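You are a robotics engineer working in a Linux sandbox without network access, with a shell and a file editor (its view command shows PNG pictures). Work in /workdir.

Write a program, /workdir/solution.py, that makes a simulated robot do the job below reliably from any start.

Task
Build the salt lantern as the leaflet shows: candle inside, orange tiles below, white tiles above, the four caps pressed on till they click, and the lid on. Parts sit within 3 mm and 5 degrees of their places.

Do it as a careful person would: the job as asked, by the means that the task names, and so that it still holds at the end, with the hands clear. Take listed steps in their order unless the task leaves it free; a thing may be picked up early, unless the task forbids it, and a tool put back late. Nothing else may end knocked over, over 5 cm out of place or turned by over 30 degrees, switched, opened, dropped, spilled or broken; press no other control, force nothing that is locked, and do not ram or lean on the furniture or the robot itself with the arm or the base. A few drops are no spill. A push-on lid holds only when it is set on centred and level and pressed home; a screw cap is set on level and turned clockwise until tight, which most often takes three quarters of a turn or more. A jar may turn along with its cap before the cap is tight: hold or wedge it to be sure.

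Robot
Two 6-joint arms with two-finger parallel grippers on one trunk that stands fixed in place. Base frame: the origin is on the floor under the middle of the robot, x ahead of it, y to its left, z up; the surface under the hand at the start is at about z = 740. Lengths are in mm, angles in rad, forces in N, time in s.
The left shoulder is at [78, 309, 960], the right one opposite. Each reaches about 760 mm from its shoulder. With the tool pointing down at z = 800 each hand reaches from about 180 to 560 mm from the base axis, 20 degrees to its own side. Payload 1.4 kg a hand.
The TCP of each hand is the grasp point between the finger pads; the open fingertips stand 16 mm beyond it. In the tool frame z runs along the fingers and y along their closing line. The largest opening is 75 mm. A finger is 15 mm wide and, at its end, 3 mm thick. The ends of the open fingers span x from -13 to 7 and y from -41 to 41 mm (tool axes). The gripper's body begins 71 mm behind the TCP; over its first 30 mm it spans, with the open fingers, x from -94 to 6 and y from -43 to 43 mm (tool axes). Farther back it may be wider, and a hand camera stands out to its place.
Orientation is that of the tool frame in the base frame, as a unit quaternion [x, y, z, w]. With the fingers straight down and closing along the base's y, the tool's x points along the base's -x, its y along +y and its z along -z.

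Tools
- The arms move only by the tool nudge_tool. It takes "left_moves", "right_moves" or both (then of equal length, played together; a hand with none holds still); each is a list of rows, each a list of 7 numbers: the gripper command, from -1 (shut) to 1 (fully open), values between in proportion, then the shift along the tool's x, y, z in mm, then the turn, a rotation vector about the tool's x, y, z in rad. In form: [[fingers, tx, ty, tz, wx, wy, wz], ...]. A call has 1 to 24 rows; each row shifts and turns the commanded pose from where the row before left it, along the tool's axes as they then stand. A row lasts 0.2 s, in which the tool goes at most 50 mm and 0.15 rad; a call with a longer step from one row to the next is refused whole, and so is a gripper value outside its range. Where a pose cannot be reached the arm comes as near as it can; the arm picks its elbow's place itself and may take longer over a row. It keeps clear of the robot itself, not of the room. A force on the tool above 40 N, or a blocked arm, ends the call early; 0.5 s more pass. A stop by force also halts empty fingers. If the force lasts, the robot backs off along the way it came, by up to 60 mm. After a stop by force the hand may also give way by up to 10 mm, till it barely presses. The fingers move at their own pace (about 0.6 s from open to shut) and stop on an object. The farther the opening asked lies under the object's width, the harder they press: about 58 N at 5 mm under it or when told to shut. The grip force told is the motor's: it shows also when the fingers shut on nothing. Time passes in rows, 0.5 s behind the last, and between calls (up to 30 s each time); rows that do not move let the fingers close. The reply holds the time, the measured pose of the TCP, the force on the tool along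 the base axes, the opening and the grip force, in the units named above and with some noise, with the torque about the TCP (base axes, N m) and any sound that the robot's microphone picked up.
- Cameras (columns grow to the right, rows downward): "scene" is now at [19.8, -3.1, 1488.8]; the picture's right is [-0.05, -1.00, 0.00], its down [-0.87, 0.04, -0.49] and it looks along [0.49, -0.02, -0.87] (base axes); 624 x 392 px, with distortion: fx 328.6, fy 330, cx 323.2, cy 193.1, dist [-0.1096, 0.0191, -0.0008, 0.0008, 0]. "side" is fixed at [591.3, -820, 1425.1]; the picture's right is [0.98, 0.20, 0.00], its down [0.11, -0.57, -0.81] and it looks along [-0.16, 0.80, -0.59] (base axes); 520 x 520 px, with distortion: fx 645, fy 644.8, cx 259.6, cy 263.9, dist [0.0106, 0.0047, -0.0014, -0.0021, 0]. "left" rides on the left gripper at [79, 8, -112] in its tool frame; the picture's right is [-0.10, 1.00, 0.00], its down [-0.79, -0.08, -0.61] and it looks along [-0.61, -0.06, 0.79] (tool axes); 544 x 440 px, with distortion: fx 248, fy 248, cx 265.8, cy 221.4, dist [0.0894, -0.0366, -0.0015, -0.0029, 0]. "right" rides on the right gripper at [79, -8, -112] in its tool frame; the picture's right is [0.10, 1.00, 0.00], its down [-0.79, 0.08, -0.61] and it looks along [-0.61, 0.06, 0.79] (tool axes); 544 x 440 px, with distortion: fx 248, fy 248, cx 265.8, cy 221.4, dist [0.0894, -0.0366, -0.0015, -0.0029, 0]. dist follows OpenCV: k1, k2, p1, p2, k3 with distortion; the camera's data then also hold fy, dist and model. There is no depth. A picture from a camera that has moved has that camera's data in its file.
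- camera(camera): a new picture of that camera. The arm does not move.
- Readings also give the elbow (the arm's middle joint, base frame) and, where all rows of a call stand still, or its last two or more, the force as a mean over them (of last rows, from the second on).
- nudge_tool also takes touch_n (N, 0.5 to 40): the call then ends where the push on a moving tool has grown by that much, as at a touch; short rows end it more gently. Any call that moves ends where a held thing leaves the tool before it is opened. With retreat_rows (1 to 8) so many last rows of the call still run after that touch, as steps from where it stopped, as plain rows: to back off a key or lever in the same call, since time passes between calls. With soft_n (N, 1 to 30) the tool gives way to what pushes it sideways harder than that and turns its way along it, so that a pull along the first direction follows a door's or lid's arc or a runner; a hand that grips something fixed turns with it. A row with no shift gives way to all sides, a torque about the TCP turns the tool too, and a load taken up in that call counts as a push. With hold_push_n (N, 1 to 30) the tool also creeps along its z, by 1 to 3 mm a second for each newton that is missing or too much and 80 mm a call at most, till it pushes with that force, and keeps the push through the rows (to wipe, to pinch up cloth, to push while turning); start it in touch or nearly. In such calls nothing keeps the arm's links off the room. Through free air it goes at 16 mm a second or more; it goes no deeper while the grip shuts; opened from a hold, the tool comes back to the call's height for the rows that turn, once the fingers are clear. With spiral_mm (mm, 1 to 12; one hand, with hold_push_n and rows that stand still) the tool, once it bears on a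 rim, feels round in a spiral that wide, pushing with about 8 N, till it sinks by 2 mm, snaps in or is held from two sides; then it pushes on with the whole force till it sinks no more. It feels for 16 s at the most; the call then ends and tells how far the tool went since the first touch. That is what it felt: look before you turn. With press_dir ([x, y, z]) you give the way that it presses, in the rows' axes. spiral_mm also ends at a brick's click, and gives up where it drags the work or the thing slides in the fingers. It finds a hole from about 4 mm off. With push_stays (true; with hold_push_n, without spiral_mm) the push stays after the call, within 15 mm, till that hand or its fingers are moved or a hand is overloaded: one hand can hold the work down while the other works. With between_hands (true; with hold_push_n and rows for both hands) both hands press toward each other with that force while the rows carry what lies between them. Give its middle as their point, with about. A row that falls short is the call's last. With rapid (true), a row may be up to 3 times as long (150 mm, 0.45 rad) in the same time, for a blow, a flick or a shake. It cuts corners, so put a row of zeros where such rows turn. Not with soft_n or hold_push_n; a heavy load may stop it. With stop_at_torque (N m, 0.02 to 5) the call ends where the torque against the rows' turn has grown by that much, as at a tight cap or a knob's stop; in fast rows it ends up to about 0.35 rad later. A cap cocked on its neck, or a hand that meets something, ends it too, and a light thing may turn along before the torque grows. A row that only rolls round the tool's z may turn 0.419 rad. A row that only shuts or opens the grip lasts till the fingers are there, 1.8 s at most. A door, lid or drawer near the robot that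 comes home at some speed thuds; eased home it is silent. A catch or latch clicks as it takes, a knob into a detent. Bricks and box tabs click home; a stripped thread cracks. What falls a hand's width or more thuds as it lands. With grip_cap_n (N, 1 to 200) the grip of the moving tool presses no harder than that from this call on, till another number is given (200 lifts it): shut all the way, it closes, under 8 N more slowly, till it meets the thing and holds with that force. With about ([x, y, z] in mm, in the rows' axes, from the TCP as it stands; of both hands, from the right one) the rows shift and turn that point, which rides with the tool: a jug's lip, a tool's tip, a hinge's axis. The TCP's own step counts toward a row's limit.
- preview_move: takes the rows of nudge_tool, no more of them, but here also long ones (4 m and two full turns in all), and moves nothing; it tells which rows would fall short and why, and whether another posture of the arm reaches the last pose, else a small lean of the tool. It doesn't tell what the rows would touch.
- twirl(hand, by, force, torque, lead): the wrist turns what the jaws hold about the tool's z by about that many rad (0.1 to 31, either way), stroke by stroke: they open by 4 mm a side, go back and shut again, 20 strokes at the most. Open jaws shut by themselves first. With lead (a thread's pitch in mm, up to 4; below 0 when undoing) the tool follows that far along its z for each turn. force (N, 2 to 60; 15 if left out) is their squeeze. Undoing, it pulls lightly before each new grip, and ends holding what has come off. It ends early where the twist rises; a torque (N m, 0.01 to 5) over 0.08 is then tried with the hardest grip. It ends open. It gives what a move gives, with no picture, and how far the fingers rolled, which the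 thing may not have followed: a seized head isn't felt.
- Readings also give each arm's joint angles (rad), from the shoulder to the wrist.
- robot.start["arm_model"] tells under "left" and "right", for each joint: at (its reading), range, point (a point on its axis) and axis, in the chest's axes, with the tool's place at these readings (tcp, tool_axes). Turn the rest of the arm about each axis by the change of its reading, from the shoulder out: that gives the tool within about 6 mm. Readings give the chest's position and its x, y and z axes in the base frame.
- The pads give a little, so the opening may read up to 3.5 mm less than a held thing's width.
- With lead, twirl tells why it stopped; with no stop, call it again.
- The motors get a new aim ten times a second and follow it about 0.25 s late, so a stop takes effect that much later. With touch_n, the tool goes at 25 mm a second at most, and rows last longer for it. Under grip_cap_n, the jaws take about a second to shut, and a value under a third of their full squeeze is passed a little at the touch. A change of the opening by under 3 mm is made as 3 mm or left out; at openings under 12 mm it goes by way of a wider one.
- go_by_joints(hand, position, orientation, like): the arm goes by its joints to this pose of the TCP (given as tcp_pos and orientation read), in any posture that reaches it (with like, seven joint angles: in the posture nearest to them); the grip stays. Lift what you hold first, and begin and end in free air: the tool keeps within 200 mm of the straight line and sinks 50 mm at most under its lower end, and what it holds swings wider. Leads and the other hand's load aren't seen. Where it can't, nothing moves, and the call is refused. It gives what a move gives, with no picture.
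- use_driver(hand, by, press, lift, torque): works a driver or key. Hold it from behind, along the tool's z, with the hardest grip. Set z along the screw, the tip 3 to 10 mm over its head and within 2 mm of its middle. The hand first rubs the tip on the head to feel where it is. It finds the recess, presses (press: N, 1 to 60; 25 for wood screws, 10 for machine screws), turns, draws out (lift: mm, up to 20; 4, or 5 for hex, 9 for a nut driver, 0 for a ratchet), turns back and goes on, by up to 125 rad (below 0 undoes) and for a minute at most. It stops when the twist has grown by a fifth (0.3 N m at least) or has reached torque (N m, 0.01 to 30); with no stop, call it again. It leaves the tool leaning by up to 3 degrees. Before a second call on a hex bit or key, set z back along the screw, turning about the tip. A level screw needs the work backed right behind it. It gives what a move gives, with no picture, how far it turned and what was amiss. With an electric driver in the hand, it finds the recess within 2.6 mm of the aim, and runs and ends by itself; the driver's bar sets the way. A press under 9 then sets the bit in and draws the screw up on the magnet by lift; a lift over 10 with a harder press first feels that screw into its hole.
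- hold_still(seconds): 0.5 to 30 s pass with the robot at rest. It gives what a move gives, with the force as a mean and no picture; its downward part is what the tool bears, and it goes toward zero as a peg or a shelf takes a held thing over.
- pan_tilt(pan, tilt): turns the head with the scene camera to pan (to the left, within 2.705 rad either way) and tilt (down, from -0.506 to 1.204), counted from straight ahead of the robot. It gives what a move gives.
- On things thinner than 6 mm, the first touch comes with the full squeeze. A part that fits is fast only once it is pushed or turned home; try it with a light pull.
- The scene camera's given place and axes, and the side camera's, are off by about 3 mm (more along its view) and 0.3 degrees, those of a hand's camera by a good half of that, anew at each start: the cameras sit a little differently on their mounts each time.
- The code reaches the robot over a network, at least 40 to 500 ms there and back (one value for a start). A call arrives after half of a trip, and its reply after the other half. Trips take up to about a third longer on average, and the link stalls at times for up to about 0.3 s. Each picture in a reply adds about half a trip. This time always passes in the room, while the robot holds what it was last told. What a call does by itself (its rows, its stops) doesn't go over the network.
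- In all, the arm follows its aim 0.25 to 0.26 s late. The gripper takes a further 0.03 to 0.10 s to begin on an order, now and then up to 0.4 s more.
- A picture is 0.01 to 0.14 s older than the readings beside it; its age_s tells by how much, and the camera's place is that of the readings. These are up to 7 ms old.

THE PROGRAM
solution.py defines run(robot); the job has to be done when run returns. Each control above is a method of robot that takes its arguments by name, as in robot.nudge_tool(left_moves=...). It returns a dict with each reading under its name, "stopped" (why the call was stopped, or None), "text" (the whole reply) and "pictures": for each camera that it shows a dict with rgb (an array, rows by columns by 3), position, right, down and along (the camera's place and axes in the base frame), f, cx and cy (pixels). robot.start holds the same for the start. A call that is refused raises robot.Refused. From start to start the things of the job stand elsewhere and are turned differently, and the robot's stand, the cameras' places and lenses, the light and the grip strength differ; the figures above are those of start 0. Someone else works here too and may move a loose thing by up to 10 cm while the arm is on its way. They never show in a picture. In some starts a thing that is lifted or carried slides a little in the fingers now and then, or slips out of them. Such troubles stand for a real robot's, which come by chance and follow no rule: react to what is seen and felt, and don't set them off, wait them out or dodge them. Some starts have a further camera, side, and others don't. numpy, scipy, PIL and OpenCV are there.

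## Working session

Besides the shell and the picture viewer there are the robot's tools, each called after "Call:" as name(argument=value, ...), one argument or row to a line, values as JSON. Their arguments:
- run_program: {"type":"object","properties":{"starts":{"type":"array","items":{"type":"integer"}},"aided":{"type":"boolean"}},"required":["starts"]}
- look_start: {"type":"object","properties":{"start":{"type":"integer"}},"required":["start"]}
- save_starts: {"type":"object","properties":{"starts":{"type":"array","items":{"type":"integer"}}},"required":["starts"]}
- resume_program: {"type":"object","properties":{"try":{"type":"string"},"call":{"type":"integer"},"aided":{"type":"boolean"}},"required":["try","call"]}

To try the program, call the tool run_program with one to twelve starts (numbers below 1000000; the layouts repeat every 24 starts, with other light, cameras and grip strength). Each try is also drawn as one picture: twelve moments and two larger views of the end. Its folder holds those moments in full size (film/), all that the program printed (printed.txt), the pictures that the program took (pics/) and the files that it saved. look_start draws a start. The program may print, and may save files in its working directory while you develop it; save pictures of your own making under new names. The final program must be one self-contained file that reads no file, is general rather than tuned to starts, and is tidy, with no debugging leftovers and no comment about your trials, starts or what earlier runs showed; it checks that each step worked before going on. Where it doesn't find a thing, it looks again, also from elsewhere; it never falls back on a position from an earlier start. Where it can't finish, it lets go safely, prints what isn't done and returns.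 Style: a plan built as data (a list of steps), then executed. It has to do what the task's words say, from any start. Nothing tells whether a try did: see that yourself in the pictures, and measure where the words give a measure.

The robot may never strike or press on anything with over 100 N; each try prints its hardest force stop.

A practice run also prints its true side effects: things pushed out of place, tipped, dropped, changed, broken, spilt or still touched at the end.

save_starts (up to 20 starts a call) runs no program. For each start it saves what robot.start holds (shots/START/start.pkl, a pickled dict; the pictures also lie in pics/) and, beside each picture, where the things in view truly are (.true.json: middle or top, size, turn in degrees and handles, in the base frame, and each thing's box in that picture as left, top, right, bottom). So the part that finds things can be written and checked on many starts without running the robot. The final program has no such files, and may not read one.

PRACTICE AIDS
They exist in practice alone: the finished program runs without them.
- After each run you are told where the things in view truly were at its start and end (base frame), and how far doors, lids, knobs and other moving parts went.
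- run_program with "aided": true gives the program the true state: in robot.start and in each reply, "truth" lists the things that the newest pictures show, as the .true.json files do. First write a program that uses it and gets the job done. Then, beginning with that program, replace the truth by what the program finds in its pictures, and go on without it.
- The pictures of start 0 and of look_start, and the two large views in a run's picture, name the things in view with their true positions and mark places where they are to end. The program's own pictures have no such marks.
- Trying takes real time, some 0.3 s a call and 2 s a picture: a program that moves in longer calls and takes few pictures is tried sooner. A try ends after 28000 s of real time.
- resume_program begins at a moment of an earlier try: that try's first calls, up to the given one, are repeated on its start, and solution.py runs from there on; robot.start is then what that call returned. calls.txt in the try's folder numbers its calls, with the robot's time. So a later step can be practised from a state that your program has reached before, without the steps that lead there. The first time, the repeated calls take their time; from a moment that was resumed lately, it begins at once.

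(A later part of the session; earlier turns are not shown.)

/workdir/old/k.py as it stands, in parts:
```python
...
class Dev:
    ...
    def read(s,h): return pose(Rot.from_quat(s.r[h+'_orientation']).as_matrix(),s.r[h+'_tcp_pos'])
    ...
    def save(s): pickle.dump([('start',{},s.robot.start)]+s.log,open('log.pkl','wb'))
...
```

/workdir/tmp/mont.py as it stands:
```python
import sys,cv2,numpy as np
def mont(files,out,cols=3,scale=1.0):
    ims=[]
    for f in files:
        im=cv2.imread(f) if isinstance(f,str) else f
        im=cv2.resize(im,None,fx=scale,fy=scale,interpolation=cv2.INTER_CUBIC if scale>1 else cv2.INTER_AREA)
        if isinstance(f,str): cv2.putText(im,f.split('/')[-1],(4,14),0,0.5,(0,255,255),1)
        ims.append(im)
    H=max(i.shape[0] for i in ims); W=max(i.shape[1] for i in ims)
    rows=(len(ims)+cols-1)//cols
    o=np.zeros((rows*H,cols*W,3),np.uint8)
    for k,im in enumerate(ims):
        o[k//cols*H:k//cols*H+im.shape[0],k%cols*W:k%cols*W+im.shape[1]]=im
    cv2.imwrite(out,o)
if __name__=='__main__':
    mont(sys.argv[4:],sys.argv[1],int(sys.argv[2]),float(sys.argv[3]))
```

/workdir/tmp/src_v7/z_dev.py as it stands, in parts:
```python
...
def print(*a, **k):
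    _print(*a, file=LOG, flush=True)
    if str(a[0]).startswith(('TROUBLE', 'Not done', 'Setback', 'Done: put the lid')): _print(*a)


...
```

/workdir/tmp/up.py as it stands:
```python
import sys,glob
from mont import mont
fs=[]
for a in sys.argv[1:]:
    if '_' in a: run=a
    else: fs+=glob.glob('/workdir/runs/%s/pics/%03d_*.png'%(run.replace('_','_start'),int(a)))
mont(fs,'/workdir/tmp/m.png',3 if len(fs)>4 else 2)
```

View /workdir/tmp/m223.png

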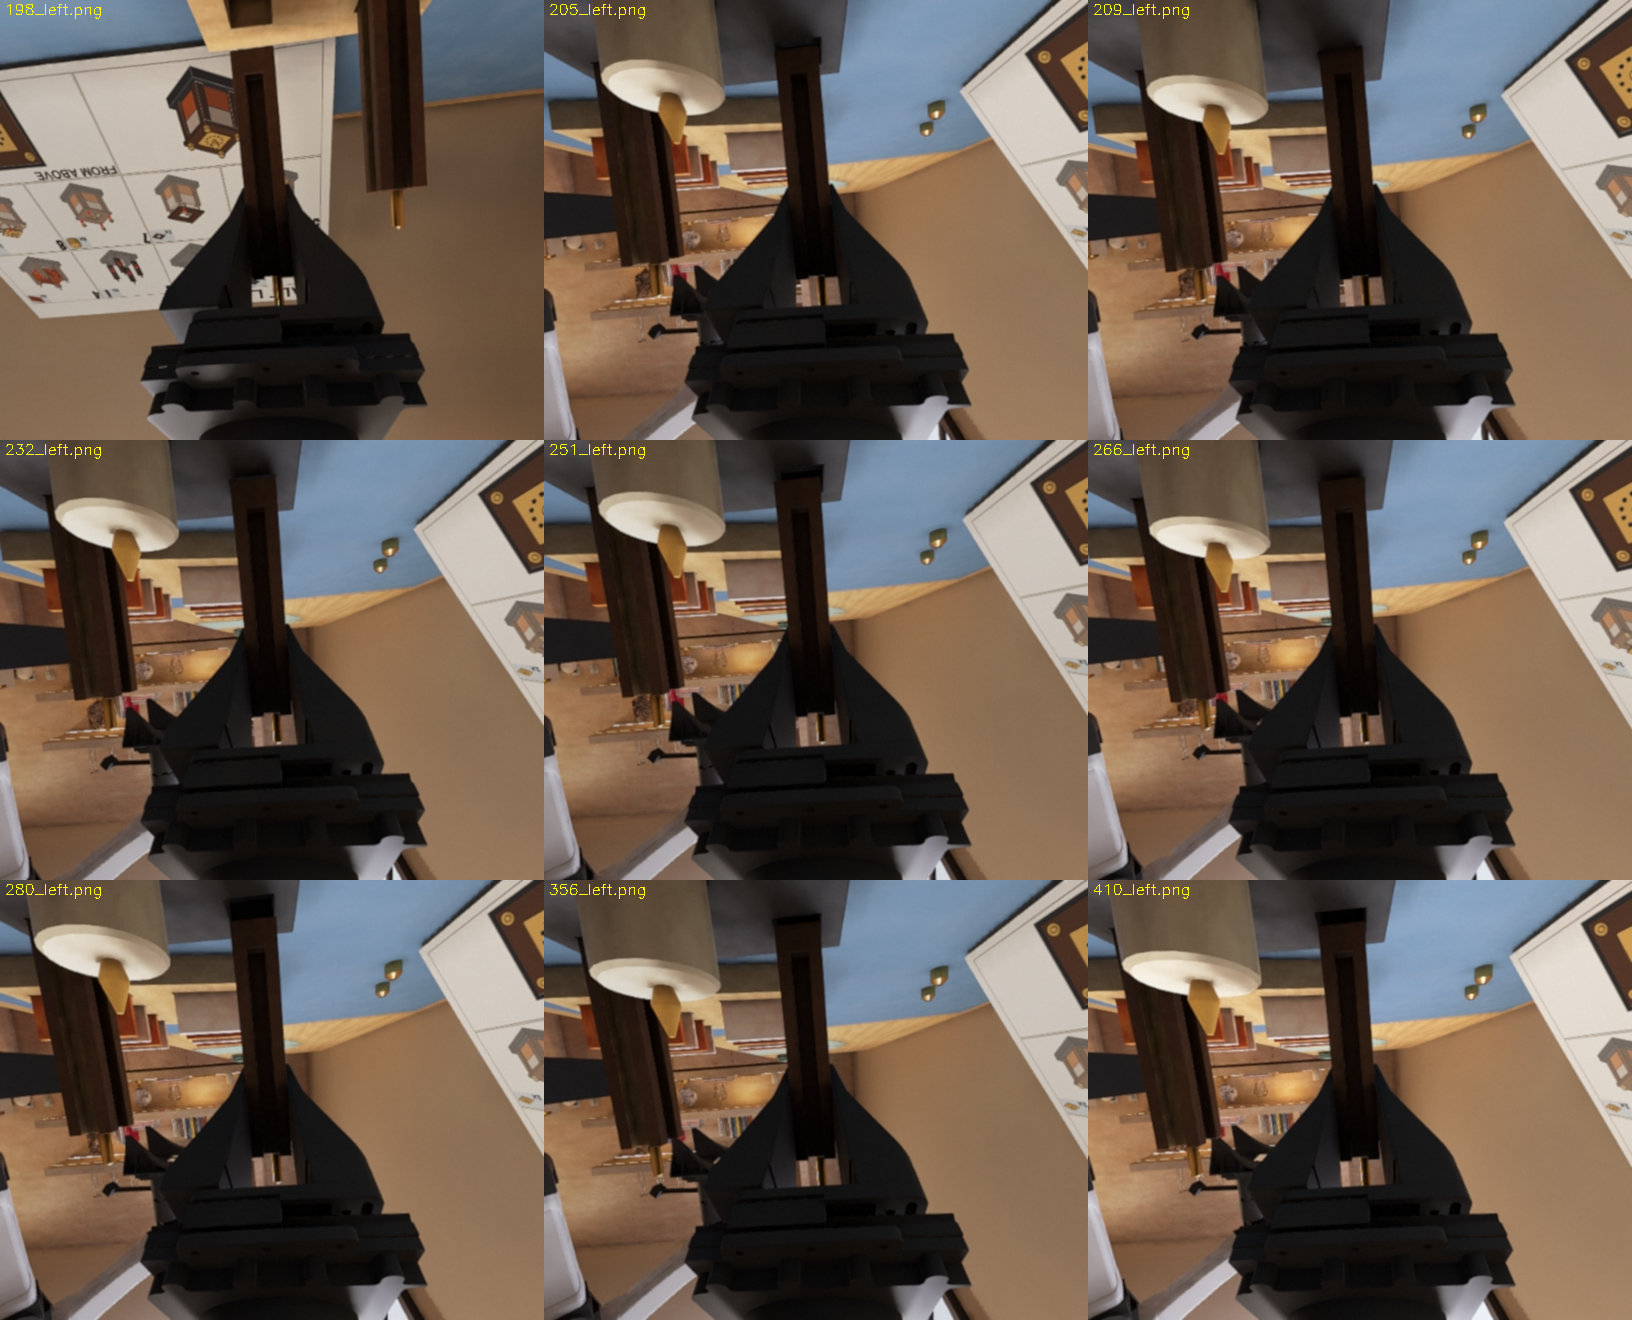

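```bash
cd /workdir/tmp && ls ../runs/032_start222/pics | grep png | tr '\n' ' ' | cut -c560-760; python3 up.py 032_222 246 248 250 253 257 260 286 289 292 294 305 309 313 316 320 && python3 -c "
from PIL import Image
im=Image.open('m.png'); im.resize((im.width*2//3,im.height*2//3),Image.LANCZOS).save('m222.png')"
```

```text
4_left.png 186_left.png 189_left.png 194_left.png 196_left.png 205_left.png 213_right.png 216_right.png 218_right.png 221_right.png 226_right.png 228_right.png 239_right.png 242_right.png 246_right.png
```

View /workdir/tmp/m222.png

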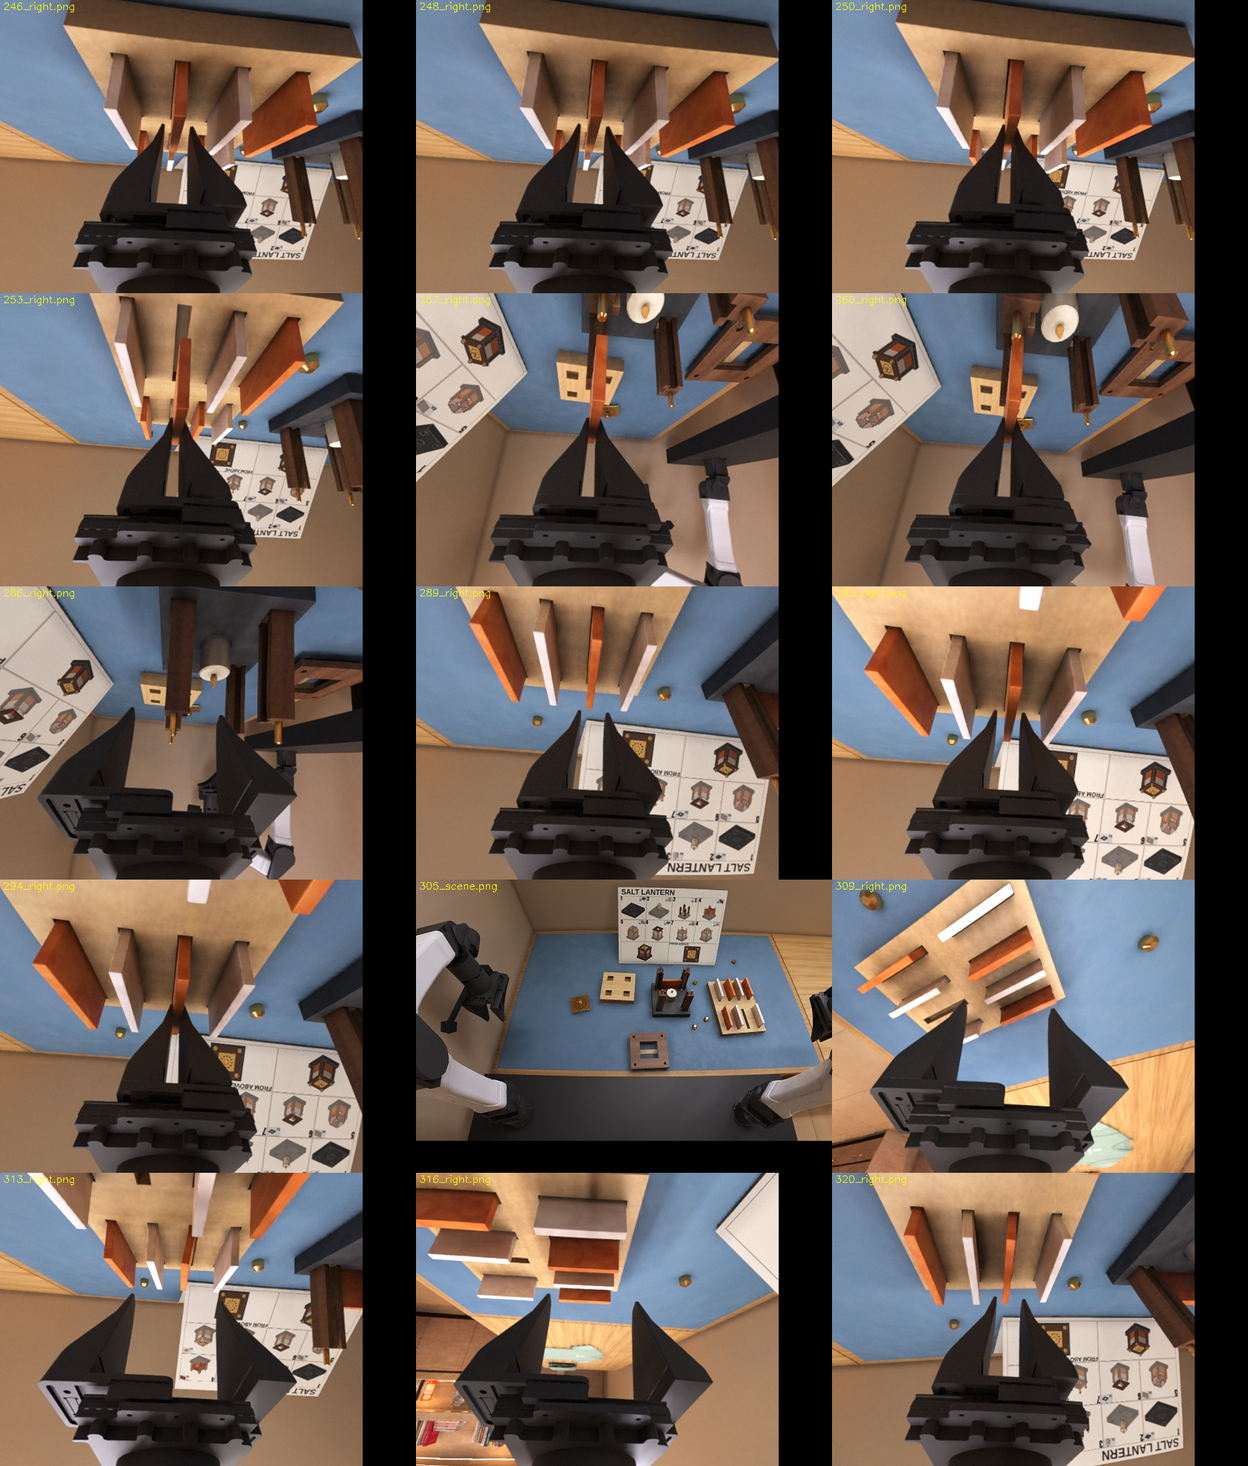

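```bash
cd /workdir && cmp solution.py tmp/solution_032.py && python3 - <<'E'
import ast, tokenize
src=open('solution.py').read()
print(ast.get_docstring(ast.parse(src)))
for t in tokenize.generate_tokens(open('solution.py').readline):
    if t.type==tokenize.COMMENT: print(t.start[0], t.string[:130])
E
grep -n -i -E "trial|earlier|practice|tried|showed|\brun(s)?\b|TODO|print\(" solution.py | cut -c1-150
```

```text
Builds the salt lantern: candle, posts, orange and white tiles, frame, caps and lid.

Every part has an edge model. Each picture is fitted with these models, and one Kalman
filter holds the poses of the parts together with the errors of the arms and cameras.
Lengths are in mm, and poses are 4 x 4 matrices in the base frame unless told otherwise.
23 # the mat hides this much of whatever stands on it
34 # ---------------------------------------------------------------- geometry
103 # ---------------------------------------------------------------- kinematics
180 # ---------------------------------------------------------------- shapes
187 # half its width, and its height
357 # A finger in slices along the tool's z: z, near x, far x, thickness.
363 # The forearm's far end and the motor that stands out from the wrist, by the number of their links.
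367 # The robot's plate, mast and shoulders, with the margin that it keeps to them.
402 # ---------------------------------------------------------------- pictures
404 # Ranges of brightness, blueness and greenness (logarithms), counted from the mat's own.
607 # ---------------------------------------------------------------- finding things
613 # half its length and width, or its radius
616 # the turn after which it looks the same; 0 if round
679 # ---------------------------------------------------------------- the world model
682 # for each N m
684 # rad of joint travel
687 # allowed between two pictures
694 # its pose in the room, or in the tool's axes while it is held
697 # its place in the base's axes, once it is built in
698 # whether it has fallen or lies on its side
699 # whether it has been missing
700 # the share of its edges that the last picture bore out
701 # how many edge points that picture could show
744 # -- arms and cameras
778 # -- things
846 # -- pictures
1002 # ---------------------------------------------------------------- moving
1004 # N m for each rad
1005 # about what a joint stays behind
1006 # a hand comes down from this far above
1154 # how much chance goes into the choice of grasps, so that a new try differs
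1155 # what the replies have told since this was last emptied
1316 # The robot minds its body by its readings, so the body also counts where they make it seem to be.
1346 # ---------------------------------------------------------------- surveying the table
1500 # ---------------------------------------------------------------- choosing grasps
1503 # a part travels to this far above its seat's mouth
1523 # the point of the tool that comes to lie at the pinch
1526 # the fingertips stay above this height
1527 # all this counts in each of these frames of the part
1590 # the tool's pose in the part's axes
1591 # the turn of the part's axes under which that holds
1756 # ---------------------------------------------------------------- seeking what is missing
1760 # a tone with this likelihood hardly ever shows on a colour
1941 # only its grooves tell which way it is turned
1975 # ---------------------------------------------------------------- taking and putting
1978 # Where to peck, ahead and aside: a hand's camera is least sure along its own line of sight.
2190 # ---------------------------------------------------------------- the plan
2198 # how loosely a part sits there
2199 # the kind of part that guides it in, at which of its points, and at how many
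2200 # the most that it is pressed home with, in N
275:        """How far each unit ray from the eye runs before it enters the part."""
548:        runs = (edges[:, 1] - edges[:, 0])[edge]
550:                      edges[edge, 0] + runs * part[:, None], runs, on_mat[edge]))
551:    owner, edge, points, runs, on_mat = (np.concatenate(column) for column in zip(*found))
555:    normals = (view.project(points + runs * 1e-3) - pixels)[:, ::-1] * [1, -1]
906:    def trial_fit(self, view, things):
938:    def note_fit(self, trial):
939:        for thing, seen, good in zip(trial.things, trial.seen, trial.good):
942:    def keep_fit(self, trial):
943:        self.note_fit(trial)
944:        self.x, self.cov = trial.x, (trial.cov + trial.cov.T) / 2
945:        for thing, anchor in zip(trial.things, trial.anchors):
950:    def wider_fit(self, view, trial):
954:        wider = self.trial_fit(view, trial.things)
955:        if wider and wider.share > trial.share + 0.06 and wider.good.sum() > trial.good.sum() + 15:
958:        return trial
962:        trial = self.trial_fit(view, things)
963:        if not trial:
965:        if trial.share < 0.8 and view.name in SIDES:
966:            trial = self.wider_fit(view, trial)
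967:        self.note_fit(trial)
970:            trial = self.trial_fit(view, steady)
971:        if not trial or trial.share < least:
973:        self.keep_fit(trial)
981:        def merit(trial):
982:            return trial.ayes - trial.noes - 0.03 * trial.surprise ** 2 + doubt * (trial is steady)
984:        steady, cov, anchor = self.trial_fit(view, [thing]), self.cov.copy(), thing.anchor
985:        trials = [steady]
989:            trials.append(self.trial_fit(view, [thing]))
990:            if any(trial.noes < (0.1 + 0.01 * len(trials)) * trial.ayes for trial in filter(None, trials)):
993:        best = max(filter(None, trials), key=merit, default=None)
1410:        trial = world.trial_fit(view, group)
1411:        if trial and trial.share > 0.72 and trial.good[0] > 0.6 * trial.seen[0]:
1412:            world.keep_fit(trial)
1800:        trial = self.world.trial_fit(self.view, [thing])
1802:        return (trial.ayes, trial.noes + 0.03 * trial.surprise ** 2) if trial else (0, 0)
2349:            print(f"Setback: {trouble}.")
2361:def run(robot):
2368:            print(f"Done: {to_do.pop(0).task}.")
2370:        print(f"Not done ({trouble}): {'; '.join(step.task for step in to_do)}.")
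```

Call:
run_program(
  starts=[224,225,226,227,228,229,230,231,232,233,234,235],
)

```text
start 224: the program ran to its end; ended at 1164 s after 659 calls; force stops 0; side effects: none; picture: runs/033_start224/film.png
truly, at the start (base frame, mm): battery candle middle [483.0, 289.0, 771.0], turned 17.0 degrees; grooved post middle [490.0, 140.0, 822.0], turned 11.0 degrees; grooved post middle [503.0, 71.0, 822.0], turned 11.0 degrees; grooved post middle [572.0, 84.0, 822.0], turned -169.0 degrees; grooved post middle [559.0, 153.0, 822.0], turned -169.0 degrees; orange salt tile middle [269.0, -246.0, 777.0], turned 6.0 degrees; orange salt tile middle [393.0, -273.0, 777.0], turned 6.0 degrees; orange salt tile middle [278.0, -326.0, 777.0], turned 6.0 degrees; orange salt tile middle [402.0, -353.0, 777.0], turned 6.0 degrees; white salt tile middle [388.0, -233.0, 777.0], turned 6.0 degrees; white salt tile middle [273.0, -286.0, 777.0], turned 6.0 degrees; white salt tile middle [397.0, -313.0, 777.0], turned 6.0 degrees; white salt tile middle [282.0, -366.0, 777.0], turned 6.0 degrees; walnut top frame middle [247.0, 97.0, 759.0], turned -111.0 degrees; brass lantern lid middle [264.0, 278.0, 755.0], turned 55.0 degrees; brass cap middle [317.0, -162.0, 748.0], turned 8.0 degrees
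truly, at the end (base frame, mm): battery candle middle [430.0, -97.0, 791.0], turned 76.0 degrees; grooved post middle [383.0, -144.0, 824.0], turned 1.0 degrees; grooved post middle [477.0, -144.0, 824.0], turned 90.0 degrees; grooved post middle [477.0, -50.0, 824.0], turned 180.0 degrees; grooved post middle [383.0, -50.0, 824.0], turned -91.0 degrees; orange salt tile middle [429.0, -145.0, 793.0], turned 0.0 degrees; orange salt tile middle [430.0, -51.0, 793.0], turned 0.0 degrees; orange salt tile middle [382.0, -97.0, 793.0], turned 90.0 degrees; orange salt tile middle [477.0, -98.0, 793.0], turned 90.0 degrees; white salt tile middle [477.0, -97.0, 845.0], turned 90.0 degrees; white salt tile middle [430.0, -51.0, 845.0], turned 0.0 degrees; white salt tile middle [383.0, -97.0, 845.0], turned 90.0 degrees; white salt tile middle [430.0, -145.0, 845.0], turned 0.0 degrees; walnut top frame middle [430.0, -97.0, 878.0], turned 180.0 degrees; brass lantern lid middle [429.0, -97.0, 891.0], turned 90.0 degrees; brass cap middle [479.0, -48.0, 892.0], turned -38.0 degrees
Done: set the candle into the base.
Done: stand the posts in their sockets.
Done: slide the orange tiles in.
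Done: slide the white tiles in.
Done: lay the frame on the pins.
Setback: the left hand doesn't get to its place.
Done: press the caps on.
Done: put the lid on.

start 225: the program ran to its end; ended at 1585 s after 743 calls; force stops 0; side effects: none; picture: runs/033_start225/film.png
truly, at the start (base frame, mm): battery candle middle [456.0, 386.0, 771.0], turned 111.0 degrees; grooved post middle [502.0, 221.0, 822.0], turned 6.0 degrees; grooved post middle [510.0, 152.0, 822.0], turned 6.0 degrees; grooved post middle [579.0, 160.0, 822.0], turned -174.0 degrees; grooved post middle [572.0, 229.0, 822.0], turned -174.0 degrees; orange salt tile middle [433.0, -193.0, 777.0], turned -4.0 degrees; orange salt tile middle [550.0, -241.0, 777.0], turned -4.0 degrees; orange salt tile middle [427.0, -273.0, 777.0], turned -4.0 degrees; orange salt tile middle [544.0, -321.0, 777.0], turned -4.0 degrees; white salt tile middle [552.0, -201.0, 777.0], turned -4.0 degrees; white salt tile middle [430.0, -233.0, 777.0], turned -4.0 degrees; white salt tile middle [547.0, -281.0, 777.0], turned -4.0 degrees; white salt tile middle [424.0, -313.0, 777.0], turned -4.0 degrees; walnut top frame middle [281.0, 95.0, 759.0], turned -95.0 degrees; brass lantern lid middle [398.0, 263.0, 755.0], turned -142.0 degrees; brass cap middle [517.0, -398.0, 748.0], turned -9.0 degrees
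truly, at the end (base frame, mm): battery candle middle [480.0, 3.0, 791.0], turned 170.0 degrees; grooved post middle [527.0, -44.0, 824.0], turned 90.0 degrees; grooved post middle [433.0, -44.0, 824.0], turned 0.0 degrees; grooved post middle [433.0, 50.0, 824.0], turned -90.0 degrees; grooved post middle [527.0, 50.0, 824.0], turned -180.0 degrees; orange salt tile middle [527.0, 3.0, 793.0], turned -90.0 degrees; orange salt tile middle [433.0, 2.0, 793.0], turned 90.0 degrees; orange salt tile middle [480.0, 49.0, 793.0], turned 0.0 degrees; orange salt tile middle [480.0, -44.0, 793.0], turned 0.0 degrees; white salt tile middle [479.0, 50.0, 845.0], turned 0.0 degrees; white salt tile middle [527.0, 3.0, 845.0], turned 90.0 degrees; white salt tile middle [480.0, -44.0, 845.0], turned 0.0 degrees; white salt tile middle [433.0, 2.0, 845.0], turned 90.0 degrees; walnut top frame middle [480.0, 2.0, 878.0], turned 0.0 degrees; brass lantern lid middle [479.0, 2.0, 891.0], turned -180.0 degrees; brass cap middle [529.0, -46.0, 892.0], turned 38.0 degrees
Done: set the candle into the base.
Done: stand the posts in their sockets.
Done: slide the orange tiles in.
Done: slide the white tiles in.
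Done: lay the frame on the pins.
Setback: the cap isn't where it was.
Done: press the caps on.
Done: put the lid on.

start 226: the program ran to its end; ended at 1153 s after 642 calls; force stops 0; side effects: none; picture: runs/033_start226/film.png
truly, at the start (base frame, mm): battery candle middle [227.0, 327.0, 771.0], turned -108.0 degrees; grooved post middle [476.0, 250.0, 822.0], turned 14.0 degrees; grooved post middle [493.0, 182.0, 822.0], turned 14.0 degrees; grooved post middle [561.0, 199.0, 822.0], turned -166.0 degrees; grooved post middle [544.0, 267.0, 822.0], turned -166.0 degrees; orange salt tile middle [332.0, -184.0, 777.0], turned -3.0 degrees; orange salt tile middle [450.0, -230.0, 777.0], turned -3.0 degrees; orange salt tile middle [328.0, -264.0, 777.0], turned -3.0 degrees; orange salt tile middle [445.0, -310.0, 777.0], turned -3.0 degrees; white salt tile middle [452.0, -190.0, 777.0], turned -3.0 degrees; white salt tile middle [330.0, -224.0, 777.0], turned -3.0 degrees; white salt tile middle [447.0, -270.0, 777.0], turned -3.0 degrees; white salt tile middle [325.0, -304.0, 777.0], turned -3.0 degrees; walnut top frame middle [345.0, 230.0, 759.0], turned -93.0 degrees; brass lantern lid middle [464.0, 393.0, 755.0], turned 140.0 degrees; brass cap middle [220.0, -72.0, 748.0], turned -128.0 degrees
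truly, at the end (base frame, mm): battery candle middle [430.0, 3.0, 791.0], turned 150.0 degrees; grooved post middle [477.0, -45.0, 824.0], turned 90.0 degrees; grooved post middle [383.0, -44.0, 824.0], turned 0.0 degrees; grooved post middle [383.0, 50.0, 824.0], turned -90.0 degrees; grooved post middle [477.0, 50.0, 824.0], turned 180.0 degrees; orange salt tile middle [430.0, 50.0, 793.0], turned 0.0 degrees; orange salt tile middle [477.0, 2.0, 793.0], turned 90.0 degrees; orange salt tile middle [430.0, -45.0, 793.0], turned 0.0 degrees; orange salt tile middle [382.0, 3.0, 793.0], turned 90.0 degrees; white salt tile middle [477.0, 2.0, 845.0], turned 90.0 degrees; white salt tile middle [430.0, -45.0, 845.0], turned 0.0 degrees; white salt tile middle [430.0, 49.0, 845.0], turned 0.0 degrees; white salt tile middle [383.0, 3.0, 845.0], turned 90.0 degrees; walnut top frame middle [431.0, 3.0, 878.0], turned -180.0 degrees; brass lantern lid middle [430.0, 2.0, 891.0], turned 90.0 degrees; brass cap middle [381.0, 52.0, 892.0], turned 111.0 degrees
Done: set the candle into the base.
Done: stand the posts in their sockets.
Done: slide the orange tiles in.
Done: slide the white tiles in.
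Done: lay the frame on the pins.
Done: press the caps on.
Done: put the lid on.

start 227: the program ran to its end; ended at 1113 s after 674 calls; force stops 0; side effects: none; picture: runs/033_start227/film.png
truly, at the start (base frame, mm): battery candle middle [542.0, 237.0, 771.0], turned -70.0 degrees; grooved post middle [503.0, 92.0, 822.0], turned -2.0 degrees; grooved post middle [500.0, 22.0, 822.0], turned -2.0 degrees; grooved post middle [570.0, 19.0, 822.0], turned 178.0 degrees; grooved post middle [572.0, 89.0, 822.0], turned 178.0 degrees; orange salt tile middle [346.0, -323.0, 777.0], turned 3.0 degrees; orange salt tile middle [468.0, -357.0, 777.0], turned 3.0 degrees; orange salt tile middle [350.0, -403.0, 777.0], turned 3.0 degrees; orange salt tile middle [472.0, -436.0, 777.0], turned 3.0 degrees; white salt tile middle [465.0, -317.0, 777.0], turned 3.0 degrees; white salt tile middle [348.0, -363.0, 777.0], turned 3.0 degrees; white salt tile middle [470.0, -397.0, 777.0], turned 3.0 degrees; white salt tile middle [352.0, -443.0, 777.0], turned 3.0 degrees; walnut top frame middle [267.0, -44.0, 759.0], turned -100.0 degrees; brass lantern lid middle [329.0, 126.0, 755.0], turned 131.0 degrees; brass cap middle [240.0, -159.0, 748.0], turned -68.0 degrees
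truly, at the end (base frame, mm): battery candle middle [430.0, -147.0, 791.0], turned -27.0 degrees; grooved post middle [383.0, -195.0, 824.0], turned 0.0 degrees; grooved post middle [477.0, -195.0, 824.0], turned 90.0 degrees; grooved post middle [383.0, -100.0, 824.0], turned -90.0 degrees; grooved post middle [477.0, -100.0, 824.0], turned 180.0 degrees; orange salt tile middle [430.0, -100.0, 793.0], turned 0.0 degrees; orange salt tile middle [478.0, -147.0, 793.0], turned 90.0 degrees; orange salt tile middle [383.0, -148.0, 793.0], turned 89.0 degrees; orange salt tile middle [430.0, -195.0, 793.0], turned 0.0 degrees; white salt tile middle [477.0, -147.0, 845.0], turned 90.0 degrees; white salt tile middle [384.0, -147.0, 845.0], turned 90.0 degrees; white salt tile middle [430.0, -195.0, 845.0], turned 0.0 degrees; white salt tile middle [430.0, -101.0, 845.0], turned 0.0 degrees; walnut top frame middle [431.0, -148.0, 878.0], turned 180.0 degrees; brass lantern lid middle [430.0, -147.0, 891.0], turned 90.0 degrees; brass cap middle [381.0, -98.0, 892.0], turned 35.0 degrees
Done: set the candle into the base.
Done: stand the posts in their sockets.
Done: slide the orange tiles in.
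Done: slide the white tiles in.
Done: lay the frame on the pins.
Setback: the right arm fell short: stopped in row 5 (right hand): the held thing left the tool; the commanded pose is now the measured one.
Done: press the caps on.
Done: put the lid on.

start 228: the program ran to its end; ended at 1264 s after 726 calls; force stops 0; side effects: none; picture: runs/033_start228/film.png
truly, at the start (base frame, mm): battery candle middle [274.0, 189.0, 771.0], turned -50.0 degrees; grooved post middle [523.0, 173.0, 822.0], turned 0.0 degrees; grooved post middle [523.0, 103.0, 822.0], turned 0.0 degrees; grooved post middle [593.0, 103.0, 822.0], turned -180.0 degrees; grooved post middle [593.0, 173.0, 822.0], turned -180.0 degrees; orange salt tile middle [383.0, -236.0, 777.0], turned -4.0 degrees; orange salt tile middle [500.0, -284.0, 777.0], turned -4.0 degrees; orange salt tile middle [378.0, -316.0, 777.0], turned -4.0 degrees; orange salt tile middle [495.0, -363.0, 777.0], turned -4.0 degrees; white salt tile middle [502.0, -244.0, 777.0], turned -4.0 degrees; white salt tile middle [380.0, -276.0, 777.0], turned -4.0 degrees; white salt tile middle [497.0, -324.0, 777.0], turned -4.0 degrees; white salt tile middle [375.0, -356.0, 777.0], turned -4.0 degrees; walnut top frame middle [398.0, 209.0, 759.0], turned -104.0 degrees; brass lantern lid middle [687.0, 262.0, 755.0], turned -31.0 degrees; brass cap middle [337.0, -11.0, 748.0], turned 86.0 degrees
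truly, at the end (base frame, mm): battery candle middle [480.0, -47.0, 791.0], turned -138.0 degrees; grooved post middle [433.0, -94.0, 824.0], turned 0.0 degrees; grooved post middle [433.0, -1.0, 824.0], turned -90.0 degrees; grooved post middle [527.0, 0.0, 824.0], turned 180.0 degrees; grooved post middle [527.0, -95.0, 824.0], turned 90.0 degrees; orange salt tile middle [527.0, -47.0, 793.0], turned 90.0 degrees; orange salt tile middle [480.0, -95.0, 793.0], turned 0.0 degrees; orange salt tile middle [433.0, -47.0, 793.0], turned 90.0 degrees; orange salt tile middle [480.0, 0.0, 793.0], turned 0.0 degrees; white salt tile middle [528.0, -48.0, 845.0], turned 90.0 degrees; white salt tile middle [433.0, -48.0, 845.0], turned 89.0 degrees; white salt tile middle [479.0, -94.0, 845.0], turned 0.0 degrees; white salt tile middle [480.0, 0.0, 845.0], turned 0.0 degrees; walnut top frame middle [480.0, -48.0, 878.0], turned -89.0 degrees; brass lantern lid middle [479.0, -47.0, 891.0], turned -89.0 degrees; brass cap middle [431.0, 1.0, 892.0], turned 102.0 degrees
Done: set the candle into the base.
Done: stand the posts in their sockets.
Done: slide the orange tiles in.
Done: slide the white tiles in.
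Setback: the left arm fell short: stopped in row 6 (left hand): the held thing left the tool; the commanded pose is now the measured one.
Done: lay the frame on the pins.
Done: press the caps on.
Done: put the lid on.

start 229: the program ran to its end; ended at 1289 s after 706 calls; force stops 0; side effects: none; picture: runs/033_start229/film.png
truly, at the start (base frame, mm): battery candle middle [348.0, 287.0, 771.0], turned 61.0 degrees; grooved post middle [447.0, 197.0, 822.0], turned -2.0 degrees; grooved post middle [445.0, 127.0, 822.0], turned -2.0 degrees; grooved post middle [515.0, 125.0, 822.0], turned 178.0 degrees; grooved post middle [517.0, 195.0, 822.0], turned 178.0 degrees; orange salt tile middle [352.0, -200.0, 777.0], turned -1.0 degrees; orange salt tile middle [471.0, -243.0, 777.0], turned -1.0 degrees; orange salt tile middle [350.0, -280.0, 777.0], turned -1.0 degrees; orange salt tile middle [469.0, -323.0, 777.0], turned -1.0 degrees; white salt tile middle [472.0, -203.0, 777.0], turned -1.0 degrees; white salt tile middle [351.0, -240.0, 777.0], turned -1.0 degrees; white salt tile middle [470.0, -283.0, 777.0], turned -1.0 degrees; white salt tile middle [349.0, -320.0, 777.0], turned -1.0 degrees; walnut top frame middle [303.0, 159.0, 759.0], turned -117.0 degrees; brass lantern lid middle [276.0, -92.0, 755.0], turned -178.0 degrees; brass cap middle [664.0, -388.0, 748.0], turned 75.0 degrees
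truly, at the end (base frame, mm): battery candle middle [429.0, -47.0, 791.0], turned 90.0 degrees; grooved post middle [383.0, -94.0, 824.0], turned 0.0 degrees; grooved post middle [477.0, -94.0, 824.0], turned 90.0 degrees; grooved post middle [383.0, 0.0, 824.0], turned -90.0 degrees; grooved post middle [477.0, 0.0, 824.0], turned 180.0 degrees; orange salt tile middle [383.0, -47.0, 793.0], turned 90.0 degrees; orange salt tile middle [477.0, -48.0, 793.0], turned 90.0 degrees; orange salt tile middle [430.0, 0.0, 793.0], turned 0.0 degrees; orange salt tile middle [430.0, -94.0, 793.0], turned 0.0 degrees; white salt tile middle [430.0, -95.0, 845.0], turned 0.0 degrees; white salt tile middle [477.0, -47.0, 845.0], turned 90.0 degrees; white salt tile middle [383.0, -48.0, 845.0], turned 90.0 degrees; white salt tile middle [429.0, -1.0, 845.0], turned 0.0 degrees; walnut top frame middle [430.0, -47.0, 878.0], turned 180.0 degrees; brass lantern lid middle [430.0, -47.0, 891.0], turned -180.0 degrees; brass cap middle [479.0, 2.0, 892.0], turned 61.0 degrees
Done: set the candle into the base.
Done: stand the posts in their sockets.
Done: slide the orange tiles in.
Done: slide the white tiles in.
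Done: lay the frame on the pins.
Done: press the caps on.
Done: put the lid on.

start 230: the program ran to its end; ended at 1256 s after 688 calls; force stops 0; side effects: none; picture: runs/033_start230/film.png
truly, at the start (base frame, mm): battery candle middle [514.0, 347.0, 771.0], turned 180.0 degrees; grooved post middle [508.0, 172.0, 822.0], turned 2.0 degrees; grooved post middle [510.0, 102.0, 822.0], turned 2.0 degrees; grooved post middle [580.0, 104.0, 822.0], turned -178.0 degrees; grooved post middle [578.0, 174.0, 822.0], turned -178.0 degrees; orange salt tile middle [360.0, -212.0, 777.0], turned -9.0 degrees; orange salt tile middle [472.0, -270.0, 777.0], turned -9.0 degrees; orange salt tile middle [347.0, -291.0, 777.0], turned -9.0 degrees; orange salt tile middle [459.0, -349.0, 777.0], turned -9.0 degrees; white salt tile middle [478.0, -231.0, 777.0], turned -9.0 degrees; white salt tile middle [353.0, -251.0, 777.0], turned -9.0 degrees; white salt tile middle [466.0, -310.0, 777.0], turned -9.0 degrees; white salt tile middle [341.0, -330.0, 777.0], turned -9.0 degrees; walnut top frame middle [288.0, 86.0, 759.0], turned -116.0 degrees; brass lantern lid middle [493.0, 272.0, 755.0], turned 90.0 degrees; brass cap middle [415.0, -490.0, 748.0], turned -165.0 degrees
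truly, at the end (base frame, mm): battery candle middle [480.0, -48.0, 791.0], turned -151.0 degrees; grooved post middle [433.0, 0.0, 824.0], turned -90.0 degrees; grooved post middle [433.0, -94.0, 824.0], turned 0.0 degrees; grooved post middle [527.0, 0.0, 824.0], turned 180.0 degrees; grooved post middle [527.0, -94.0, 824.0], turned 90.0 degrees; orange salt tile middle [527.0, -47.0, 793.0], turned 90.0 degrees; orange salt tile middle [480.0, -94.0, 793.0], turned 0.0 degrees; orange salt tile middle [433.0, -47.0, 793.0], turned 90.0 degrees; orange salt tile middle [479.0, 0.0, 793.0], turned 0.0 degrees; white salt tile middle [527.0, -47.0, 845.0], turned 90.0 degrees; white salt tile middle [433.0, -47.0, 845.0], turned 90.0 degrees; white salt tile middle [480.0, -94.0, 845.0], turned 0.0 degrees; white salt tile middle [480.0, 0.0, 845.0], turned 0.0 degrees; walnut top frame middle [480.0, -48.0, 878.0], turned -90.0 degrees; brass lantern lid middle [480.0, -48.0, 891.0], turned 90.0 degrees; brass cap middle [529.0, -96.0, 892.0], turned -135.0 degrees
Done: set the candle into the base.
Done: stand the posts in their sockets.
Done: slide the orange tiles in.
Done: slide the white tiles in.
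Done: lay the frame on the pins.
Done: press the caps on.
Done: put the lid on.

start 231: the program ran to its end; ended at 1153 s after 661 calls; force stops 0; side effects: none; picture: runs/033_start231/film.png
truly, at the start (base frame, mm): battery candle middle [383.0, 278.0, 771.0], turned 173.0 degrees; grooved post middle [501.0, 176.0, 822.0], turned 11.0 degrees; grooved post middle [514.0, 108.0, 822.0], turned 11.0 degrees; grooved post middle [583.0, 122.0, 822.0], turned -169.0 degrees; grooved post middle [569.0, 190.0, 822.0], turned -169.0 degrees; orange salt tile middle [384.0, -191.0, 777.0], turned -2.0 degrees; orange salt tile middle [503.0, -236.0, 777.0], turned -2.0 degrees; orange salt tile middle [381.0, -271.0, 777.0], turned -2.0 degrees; orange salt tile middle [499.0, -316.0, 777.0], turned -2.0 degrees; white salt tile middle [504.0, -196.0, 777.0], turned -2.0 degrees; white salt tile middle [383.0, -231.0, 777.0], turned -2.0 degrees; white salt tile middle [501.0, -276.0, 777.0], turned -2.0 degrees; white salt tile middle [379.0, -311.0, 777.0], turned -2.0 degrees; walnut top frame middle [350.0, 147.0, 759.0], turned -112.0 degrees; brass lantern lid middle [421.0, 385.0, 755.0], turned -179.0 degrees; brass cap middle [281.0, -265.0, 748.0], turned -17.0 degrees
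truly, at the end (base frame, mm): battery candle middle [480.0, -47.0, 791.0], turned 71.0 degrees; grooved post middle [527.0, -94.0, 824.0], turned 90.0 degrees; grooved post middle [433.0, -94.0, 824.0], turned 0.0 degrees; grooved post middle [527.0, 0.0, 824.0], turned 180.0 degrees; grooved post middle [433.0, 0.0, 824.0], turned -90.0 degrees; orange salt tile middle [527.0, -48.0, 793.0], turned 90.0 degrees; orange salt tile middle [433.0, -47.0, 793.0], turned 90.0 degrees; orange salt tile middle [480.0, -95.0, 793.0], turned 0.0 degrees; orange salt tile middle [480.0, 0.0, 793.0], turned 0.0 degrees; white salt tile middle [527.0, -47.0, 845.0], turned 90.0 degrees; white salt tile middle [479.0, -95.0, 845.0], turned 0.0 degrees; white salt tile middle [433.0, -48.0, 845.0], turned 90.0 degrees; white salt tile middle [479.0, 0.0, 845.0], turned 1.0 degrees; walnut top frame middle [480.0, -47.0, 878.0], turned -90.0 degrees; brass lantern lid middle [479.0, -46.0, 891.0], turned 180.0 degrees; brass cap middle [431.0, 2.0, 892.0], turned 134.0 degrees
Done: set the candle into the base.
Done: stand the posts in their sockets.
Done: slide the orange tiles in.
Done: slide the white tiles in.
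Done: lay the frame on the pins.
Done: press the caps on.
Done: put the lid on.

start 232: the program ran to its end; ended at 1231 s after 647 calls; force stops 0; side effects: none; picture: runs/033_start232/film.png
truly, at the start (base frame, mm): battery candle middle [246.0, 238.0, 771.0], turned 179.0 degrees; grooved post middle [492.0, 147.0, 822.0], turned -19.0 degrees; grooved post middle [470.0, 81.0, 822.0], turned -19.0 degrees; grooved post middle [536.0, 58.0, 822.0], turned 161.0 degrees; grooved post middle [559.0, 125.0, 822.0], turned 161.0 degrees; orange salt tile middle [299.0, -240.0, 777.0], turned -11.0 degrees; orange salt tile middle [409.0, -302.0, 777.0], turned -11.0 degrees; orange salt tile middle [283.0, -318.0, 777.0], turned -11.0 degrees; orange salt tile middle [394.0, -380.0, 777.0], turned -11.0 degrees; white salt tile middle [416.0, -262.0, 777.0], turned -11.0 degrees; white salt tile middle [291.0, -279.0, 777.0], turned -11.0 degrees; white salt tile middle [401.0, -341.0, 777.0], turned -11.0 degrees; white salt tile middle [276.0, -357.0, 777.0], turned -11.0 degrees; walnut top frame middle [273.0, 121.0, 759.0], turned -87.0 degrees; brass lantern lid middle [567.0, 311.0, 755.0], turned -20.0 degrees; brass cap middle [420.0, -489.0, 748.0], turned -139.0 degrees
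truly, at the end (base frame, mm): battery candle middle [430.0, -98.0, 791.0], turned 43.0 degrees; grooved post middle [383.0, -50.0, 824.0], turned -90.0 degrees; grooved post middle [383.0, -145.0, 824.0], turned 0.0 degrees; grooved post middle [477.0, -145.0, 824.0], turned 90.0 degrees; grooved post middle [477.0, -50.0, 824.0], turned 180.0 degrees; orange salt tile middle [430.0, -50.0, 793.0], turned 0.0 degrees; orange salt tile middle [382.0, -98.0, 793.0], turned 90.0 degrees; orange salt tile middle [430.0, -145.0, 793.0], turned 0.0 degrees; orange salt tile middle [477.0, -98.0, 793.0], turned 90.0 degrees; white salt tile middle [477.0, -98.0, 845.0], turned 90.0 degrees; white salt tile middle [430.0, -145.0, 845.0], turned 0.0 degrees; white salt tile middle [383.0, -98.0, 845.0], turned 90.0 degrees; white salt tile middle [430.0, -50.0, 845.0], turned 0.0 degrees; walnut top frame middle [431.0, -98.0, 878.0], turned -180.0 degrees; brass lantern lid middle [431.0, -97.0, 891.0], turned 0.0 degrees; brass cap middle [479.0, -48.0, 892.0], turned -21.0 degrees
Done: set the candle into the base.
Done: stand the posts in their sockets.
Done: slide the orange tiles in.
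Done: slide the white tiles in.
Done: lay the frame on the pins.
Done: press the caps on.
Done: put the lid on.

start 233: the program ran to its end; ended at 1399 s after 669 calls; force stops 0; side effects: none; picture: runs/033_start233/film.png
truly, at the start (base frame, mm): battery candle middle [526.0, 305.0, 771.0], turned -44.0 degrees; grooved post middle [489.0, 71.0, 822.0], turned 11.0 degrees; grooved post middle [503.0, 2.0, 822.0], turned 11.0 degrees; grooved post middle [571.0, 15.0, 822.0], turned -169.0 degrees; grooved post middle [558.0, 84.0, 822.0], turned -169.0 degrees; orange salt tile middle [391.0, -275.0, 777.0], turned -6.0 degrees; orange salt tile middle [506.0, -327.0, 777.0], turned -6.0 degrees; orange salt tile middle [383.0, -354.0, 777.0], turned -6.0 degrees; orange salt tile middle [498.0, -407.0, 777.0], turned -6.0 degrees; white salt tile middle [510.0, -287.0, 777.0], turned -6.0 degrees; white salt tile middle [387.0, -315.0, 777.0], turned -6.0 degrees; white salt tile middle [502.0, -367.0, 777.0], turned -6.0 degrees; white salt tile middle [379.0, -394.0, 777.0], turned -6.0 degrees; walnut top frame middle [243.0, 12.0, 759.0], turned -118.0 degrees; brass lantern lid middle [275.0, 197.0, 755.0], turned -32.0 degrees; brass cap middle [199.0, -419.0, 748.0], turned -103.0 degrees
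truly, at the end (base frame, mm): battery candle middle [430.0, -147.0, 791.0], turned -16.0 degrees; grooved post middle [383.0, -194.0, 824.0], turned 0.0 degrees; grooved post middle [477.0, -194.0, 824.0], turned 90.0 degrees; grooved post middle [477.0, -100.0, 824.0], turned 180.0 degrees; grooved post middle [383.0, -100.0, 824.0], turned -90.0 degrees; orange salt tile middle [430.0, -195.0, 793.0], turned 0.0 degrees; orange salt tile middle [383.0, -147.0, 793.0], turned 90.0 degrees; orange salt tile middle [430.0, -101.0, 793.0], turned 0.0 degrees; orange salt tile middle [477.0, -148.0, 793.0], turned 90.0 degrees; white salt tile middle [429.0, -194.0, 845.0], turned 0.0 degrees; white salt tile middle [383.0, -147.0, 845.0], turned 90.0 degrees; white salt tile middle [430.0, -101.0, 845.0], turned 0.0 degrees; white salt tile middle [478.0, -148.0, 845.0], turned 90.0 degrees; walnut top frame middle [430.0, -147.0, 878.0], turned -179.0 degrees; brass lantern lid middle [429.0, -147.0, 891.0], turned -180.0 degrees; brass cap middle [381.0, -196.0, 892.0], turned 132.0 degrees
Done: set the candle into the base.
Done: stand the posts in their sockets.
Done: slide the orange tiles in.
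Done: slide the white tiles in.
Done: lay the frame on the pins.
Done: press the caps on.
Done: put the lid on.

start 234: the program ran to its end; ended at 1062 s after 621 calls; force stops 0; side effects: none; picture: runs/033_start234/film.png
truly, at the start (base frame, mm): battery candle middle [304.0, 156.0, 771.0], turned -45.0 degrees; grooved post middle [523.0, 93.0, 822.0], turned 0.0 degrees; grooved post middle [523.0, 23.0, 822.0], turned 0.0 degrees; grooved post middle [593.0, 23.0, 822.0], turned 180.0 degrees; grooved post middle [593.0, 93.0, 822.0], turned 180.0 degrees; orange salt tile middle [412.0, -307.0, 777.0], turned 0.0 degrees; orange salt tile middle [532.0, -348.0, 777.0], turned 0.0 degrees; orange salt tile middle [411.0, -387.0, 777.0], turned 0.0 degrees; orange salt tile middle [531.0, -428.0, 777.0], turned 0.0 degrees; white salt tile middle [532.0, -308.0, 777.0], turned 0.0 degrees; white salt tile middle [412.0, -347.0, 777.0], turned 0.0 degrees; white salt tile middle [531.0, -388.0, 777.0], turned 0.0 degrees; white salt tile middle [411.0, -427.0, 777.0], turned 0.0 degrees; walnut top frame middle [394.0, 32.0, 759.0], turned -92.0 degrees; brass lantern lid middle [607.0, 201.0, 755.0], turned 131.0 degrees; brass cap middle [302.0, -480.0, 748.0], turned 142.0 degrees
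truly, at the end (base frame, mm): battery candle middle [480.0, -147.0, 791.0], turned -164.0 degrees; grooved post middle [433.0, -194.0, 824.0], turned 0.0 degrees; grooved post middle [527.0, -194.0, 824.0], turned 90.0 degrees; grooved post middle [433.0, -100.0, 824.0], turned -90.0 degrees; grooved post middle [527.0, -100.0, 824.0], turned 180.0 degrees; orange salt tile middle [480.0, -194.0, 793.0], turned 0.0 degrees; orange salt tile middle [433.0, -148.0, 793.0], turned 90.0 degrees; orange salt tile middle [527.0, -148.0, 793.0], turned 90.0 degrees; orange salt tile middle [480.0, -100.0, 793.0], turned 0.0 degrees; white salt tile middle [479.0, -194.0, 845.0], turned 0.0 degrees; white salt tile middle [527.0, -147.0, 845.0], turned 90.0 degrees; white salt tile middle [433.0, -148.0, 845.0], turned 90.0 degrees; white salt tile middle [479.0, -100.0, 845.0], turned 0.0 degrees; walnut top frame middle [481.0, -148.0, 878.0], turned -180.0 degrees; brass lantern lid middle [481.0, -148.0, 891.0], turned 90.0 degrees; brass cap middle [431.0, -196.0, 892.0], turned -38.0 degrees
Done: set the candle into the base.
Done: stand the posts in their sockets.
Done: slide the orange tiles in.
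Done: slide the white tiles in.
Done: lay the frame on the pins.
Done: press the caps on.
Done: put the lid on.

start 235: the program ran to its end; ended at 1376 s after 736 calls; force stops 0; side effects: none; picture: runs/033_start235/film.png
truly, at the start (base frame, mm): battery candle middle [506.0, 298.0, 771.0], turned 45.0 degrees; grooved post middle [456.0, 97.0, 822.0], turned 1.0 degrees; grooved post middle [457.0, 27.0, 822.0], turned 1.0 degrees; grooved post middle [527.0, 29.0, 822.0], turned -179.0 degrees; grooved post middle [526.0, 99.0, 822.0], turned -179.0 degrees; orange salt tile middle [301.0, -249.0, 777.0], turned 8.0 degrees; orange salt tile middle [426.0, -271.0, 777.0], turned 8.0 degrees; orange salt tile middle [313.0, -328.0, 777.0], turned 8.0 degrees; orange salt tile middle [437.0, -351.0, 777.0], turned 8.0 degrees; white salt tile middle [420.0, -232.0, 777.0], turned 8.0 degrees; white salt tile middle [307.0, -289.0, 777.0], turned 8.0 degrees; white salt tile middle [432.0, -311.0, 777.0], turned 8.0 degrees; white salt tile middle [319.0, -368.0, 777.0], turned 8.0 degrees; walnut top frame middle [309.0, 91.0, 759.0], turned -60.0 degrees; brass lantern lid middle [368.0, 269.0, 755.0], turned 135.0 degrees; brass cap middle [461.0, -543.0, 748.0], turned 73.0 degrees
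truly, at the end (base frame, mm): battery candle middle [430.0, -98.0, 791.0], turned 75.0 degrees; grooved post middle [383.0, -144.0, 824.0], turned 0.0 degrees; grooved post middle [477.0, -145.0, 824.0], turned 90.0 degrees; grooved post middle [477.0, -50.0, 824.0], turned -180.0 degrees; grooved post middle [383.0, -50.0, 824.0], turned -90.0 degrees; orange salt tile middle [383.0, -97.0, 793.0], turned 90.0 degrees; orange salt tile middle [430.0, -145.0, 793.0], turned 0.0 degrees; orange salt tile middle [430.0, -50.0, 793.0], turned 0.0 degrees; orange salt tile middle [477.0, -98.0, 793.0], turned 90.0 degrees; white salt tile middle [477.0, -98.0, 845.0], turned 90.0 degrees; white salt tile middle [383.0, -97.0, 845.0], turned 90.0 degrees; white salt tile middle [429.0, -144.0, 845.0], turned 0.0 degrees; white salt tile middle [430.0, -50.0, 845.0], turned 0.0 degrees; walnut top frame middle [431.0, -97.0, 878.0], turned -90.0 degrees; brass lantern lid middle [430.0, -96.0, 891.0], turned 180.0 degrees; brass cap middle [479.0, -147.0, 892.0], turned 117.0 degrees
Done: set the candle into the base.
Done: stand the posts in their sockets.
Done: slide the orange tiles in.
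Done: slide the white tiles in.
Done: lay the frame on the pins.
Done: press the caps on.
Done: put the lid on.
```

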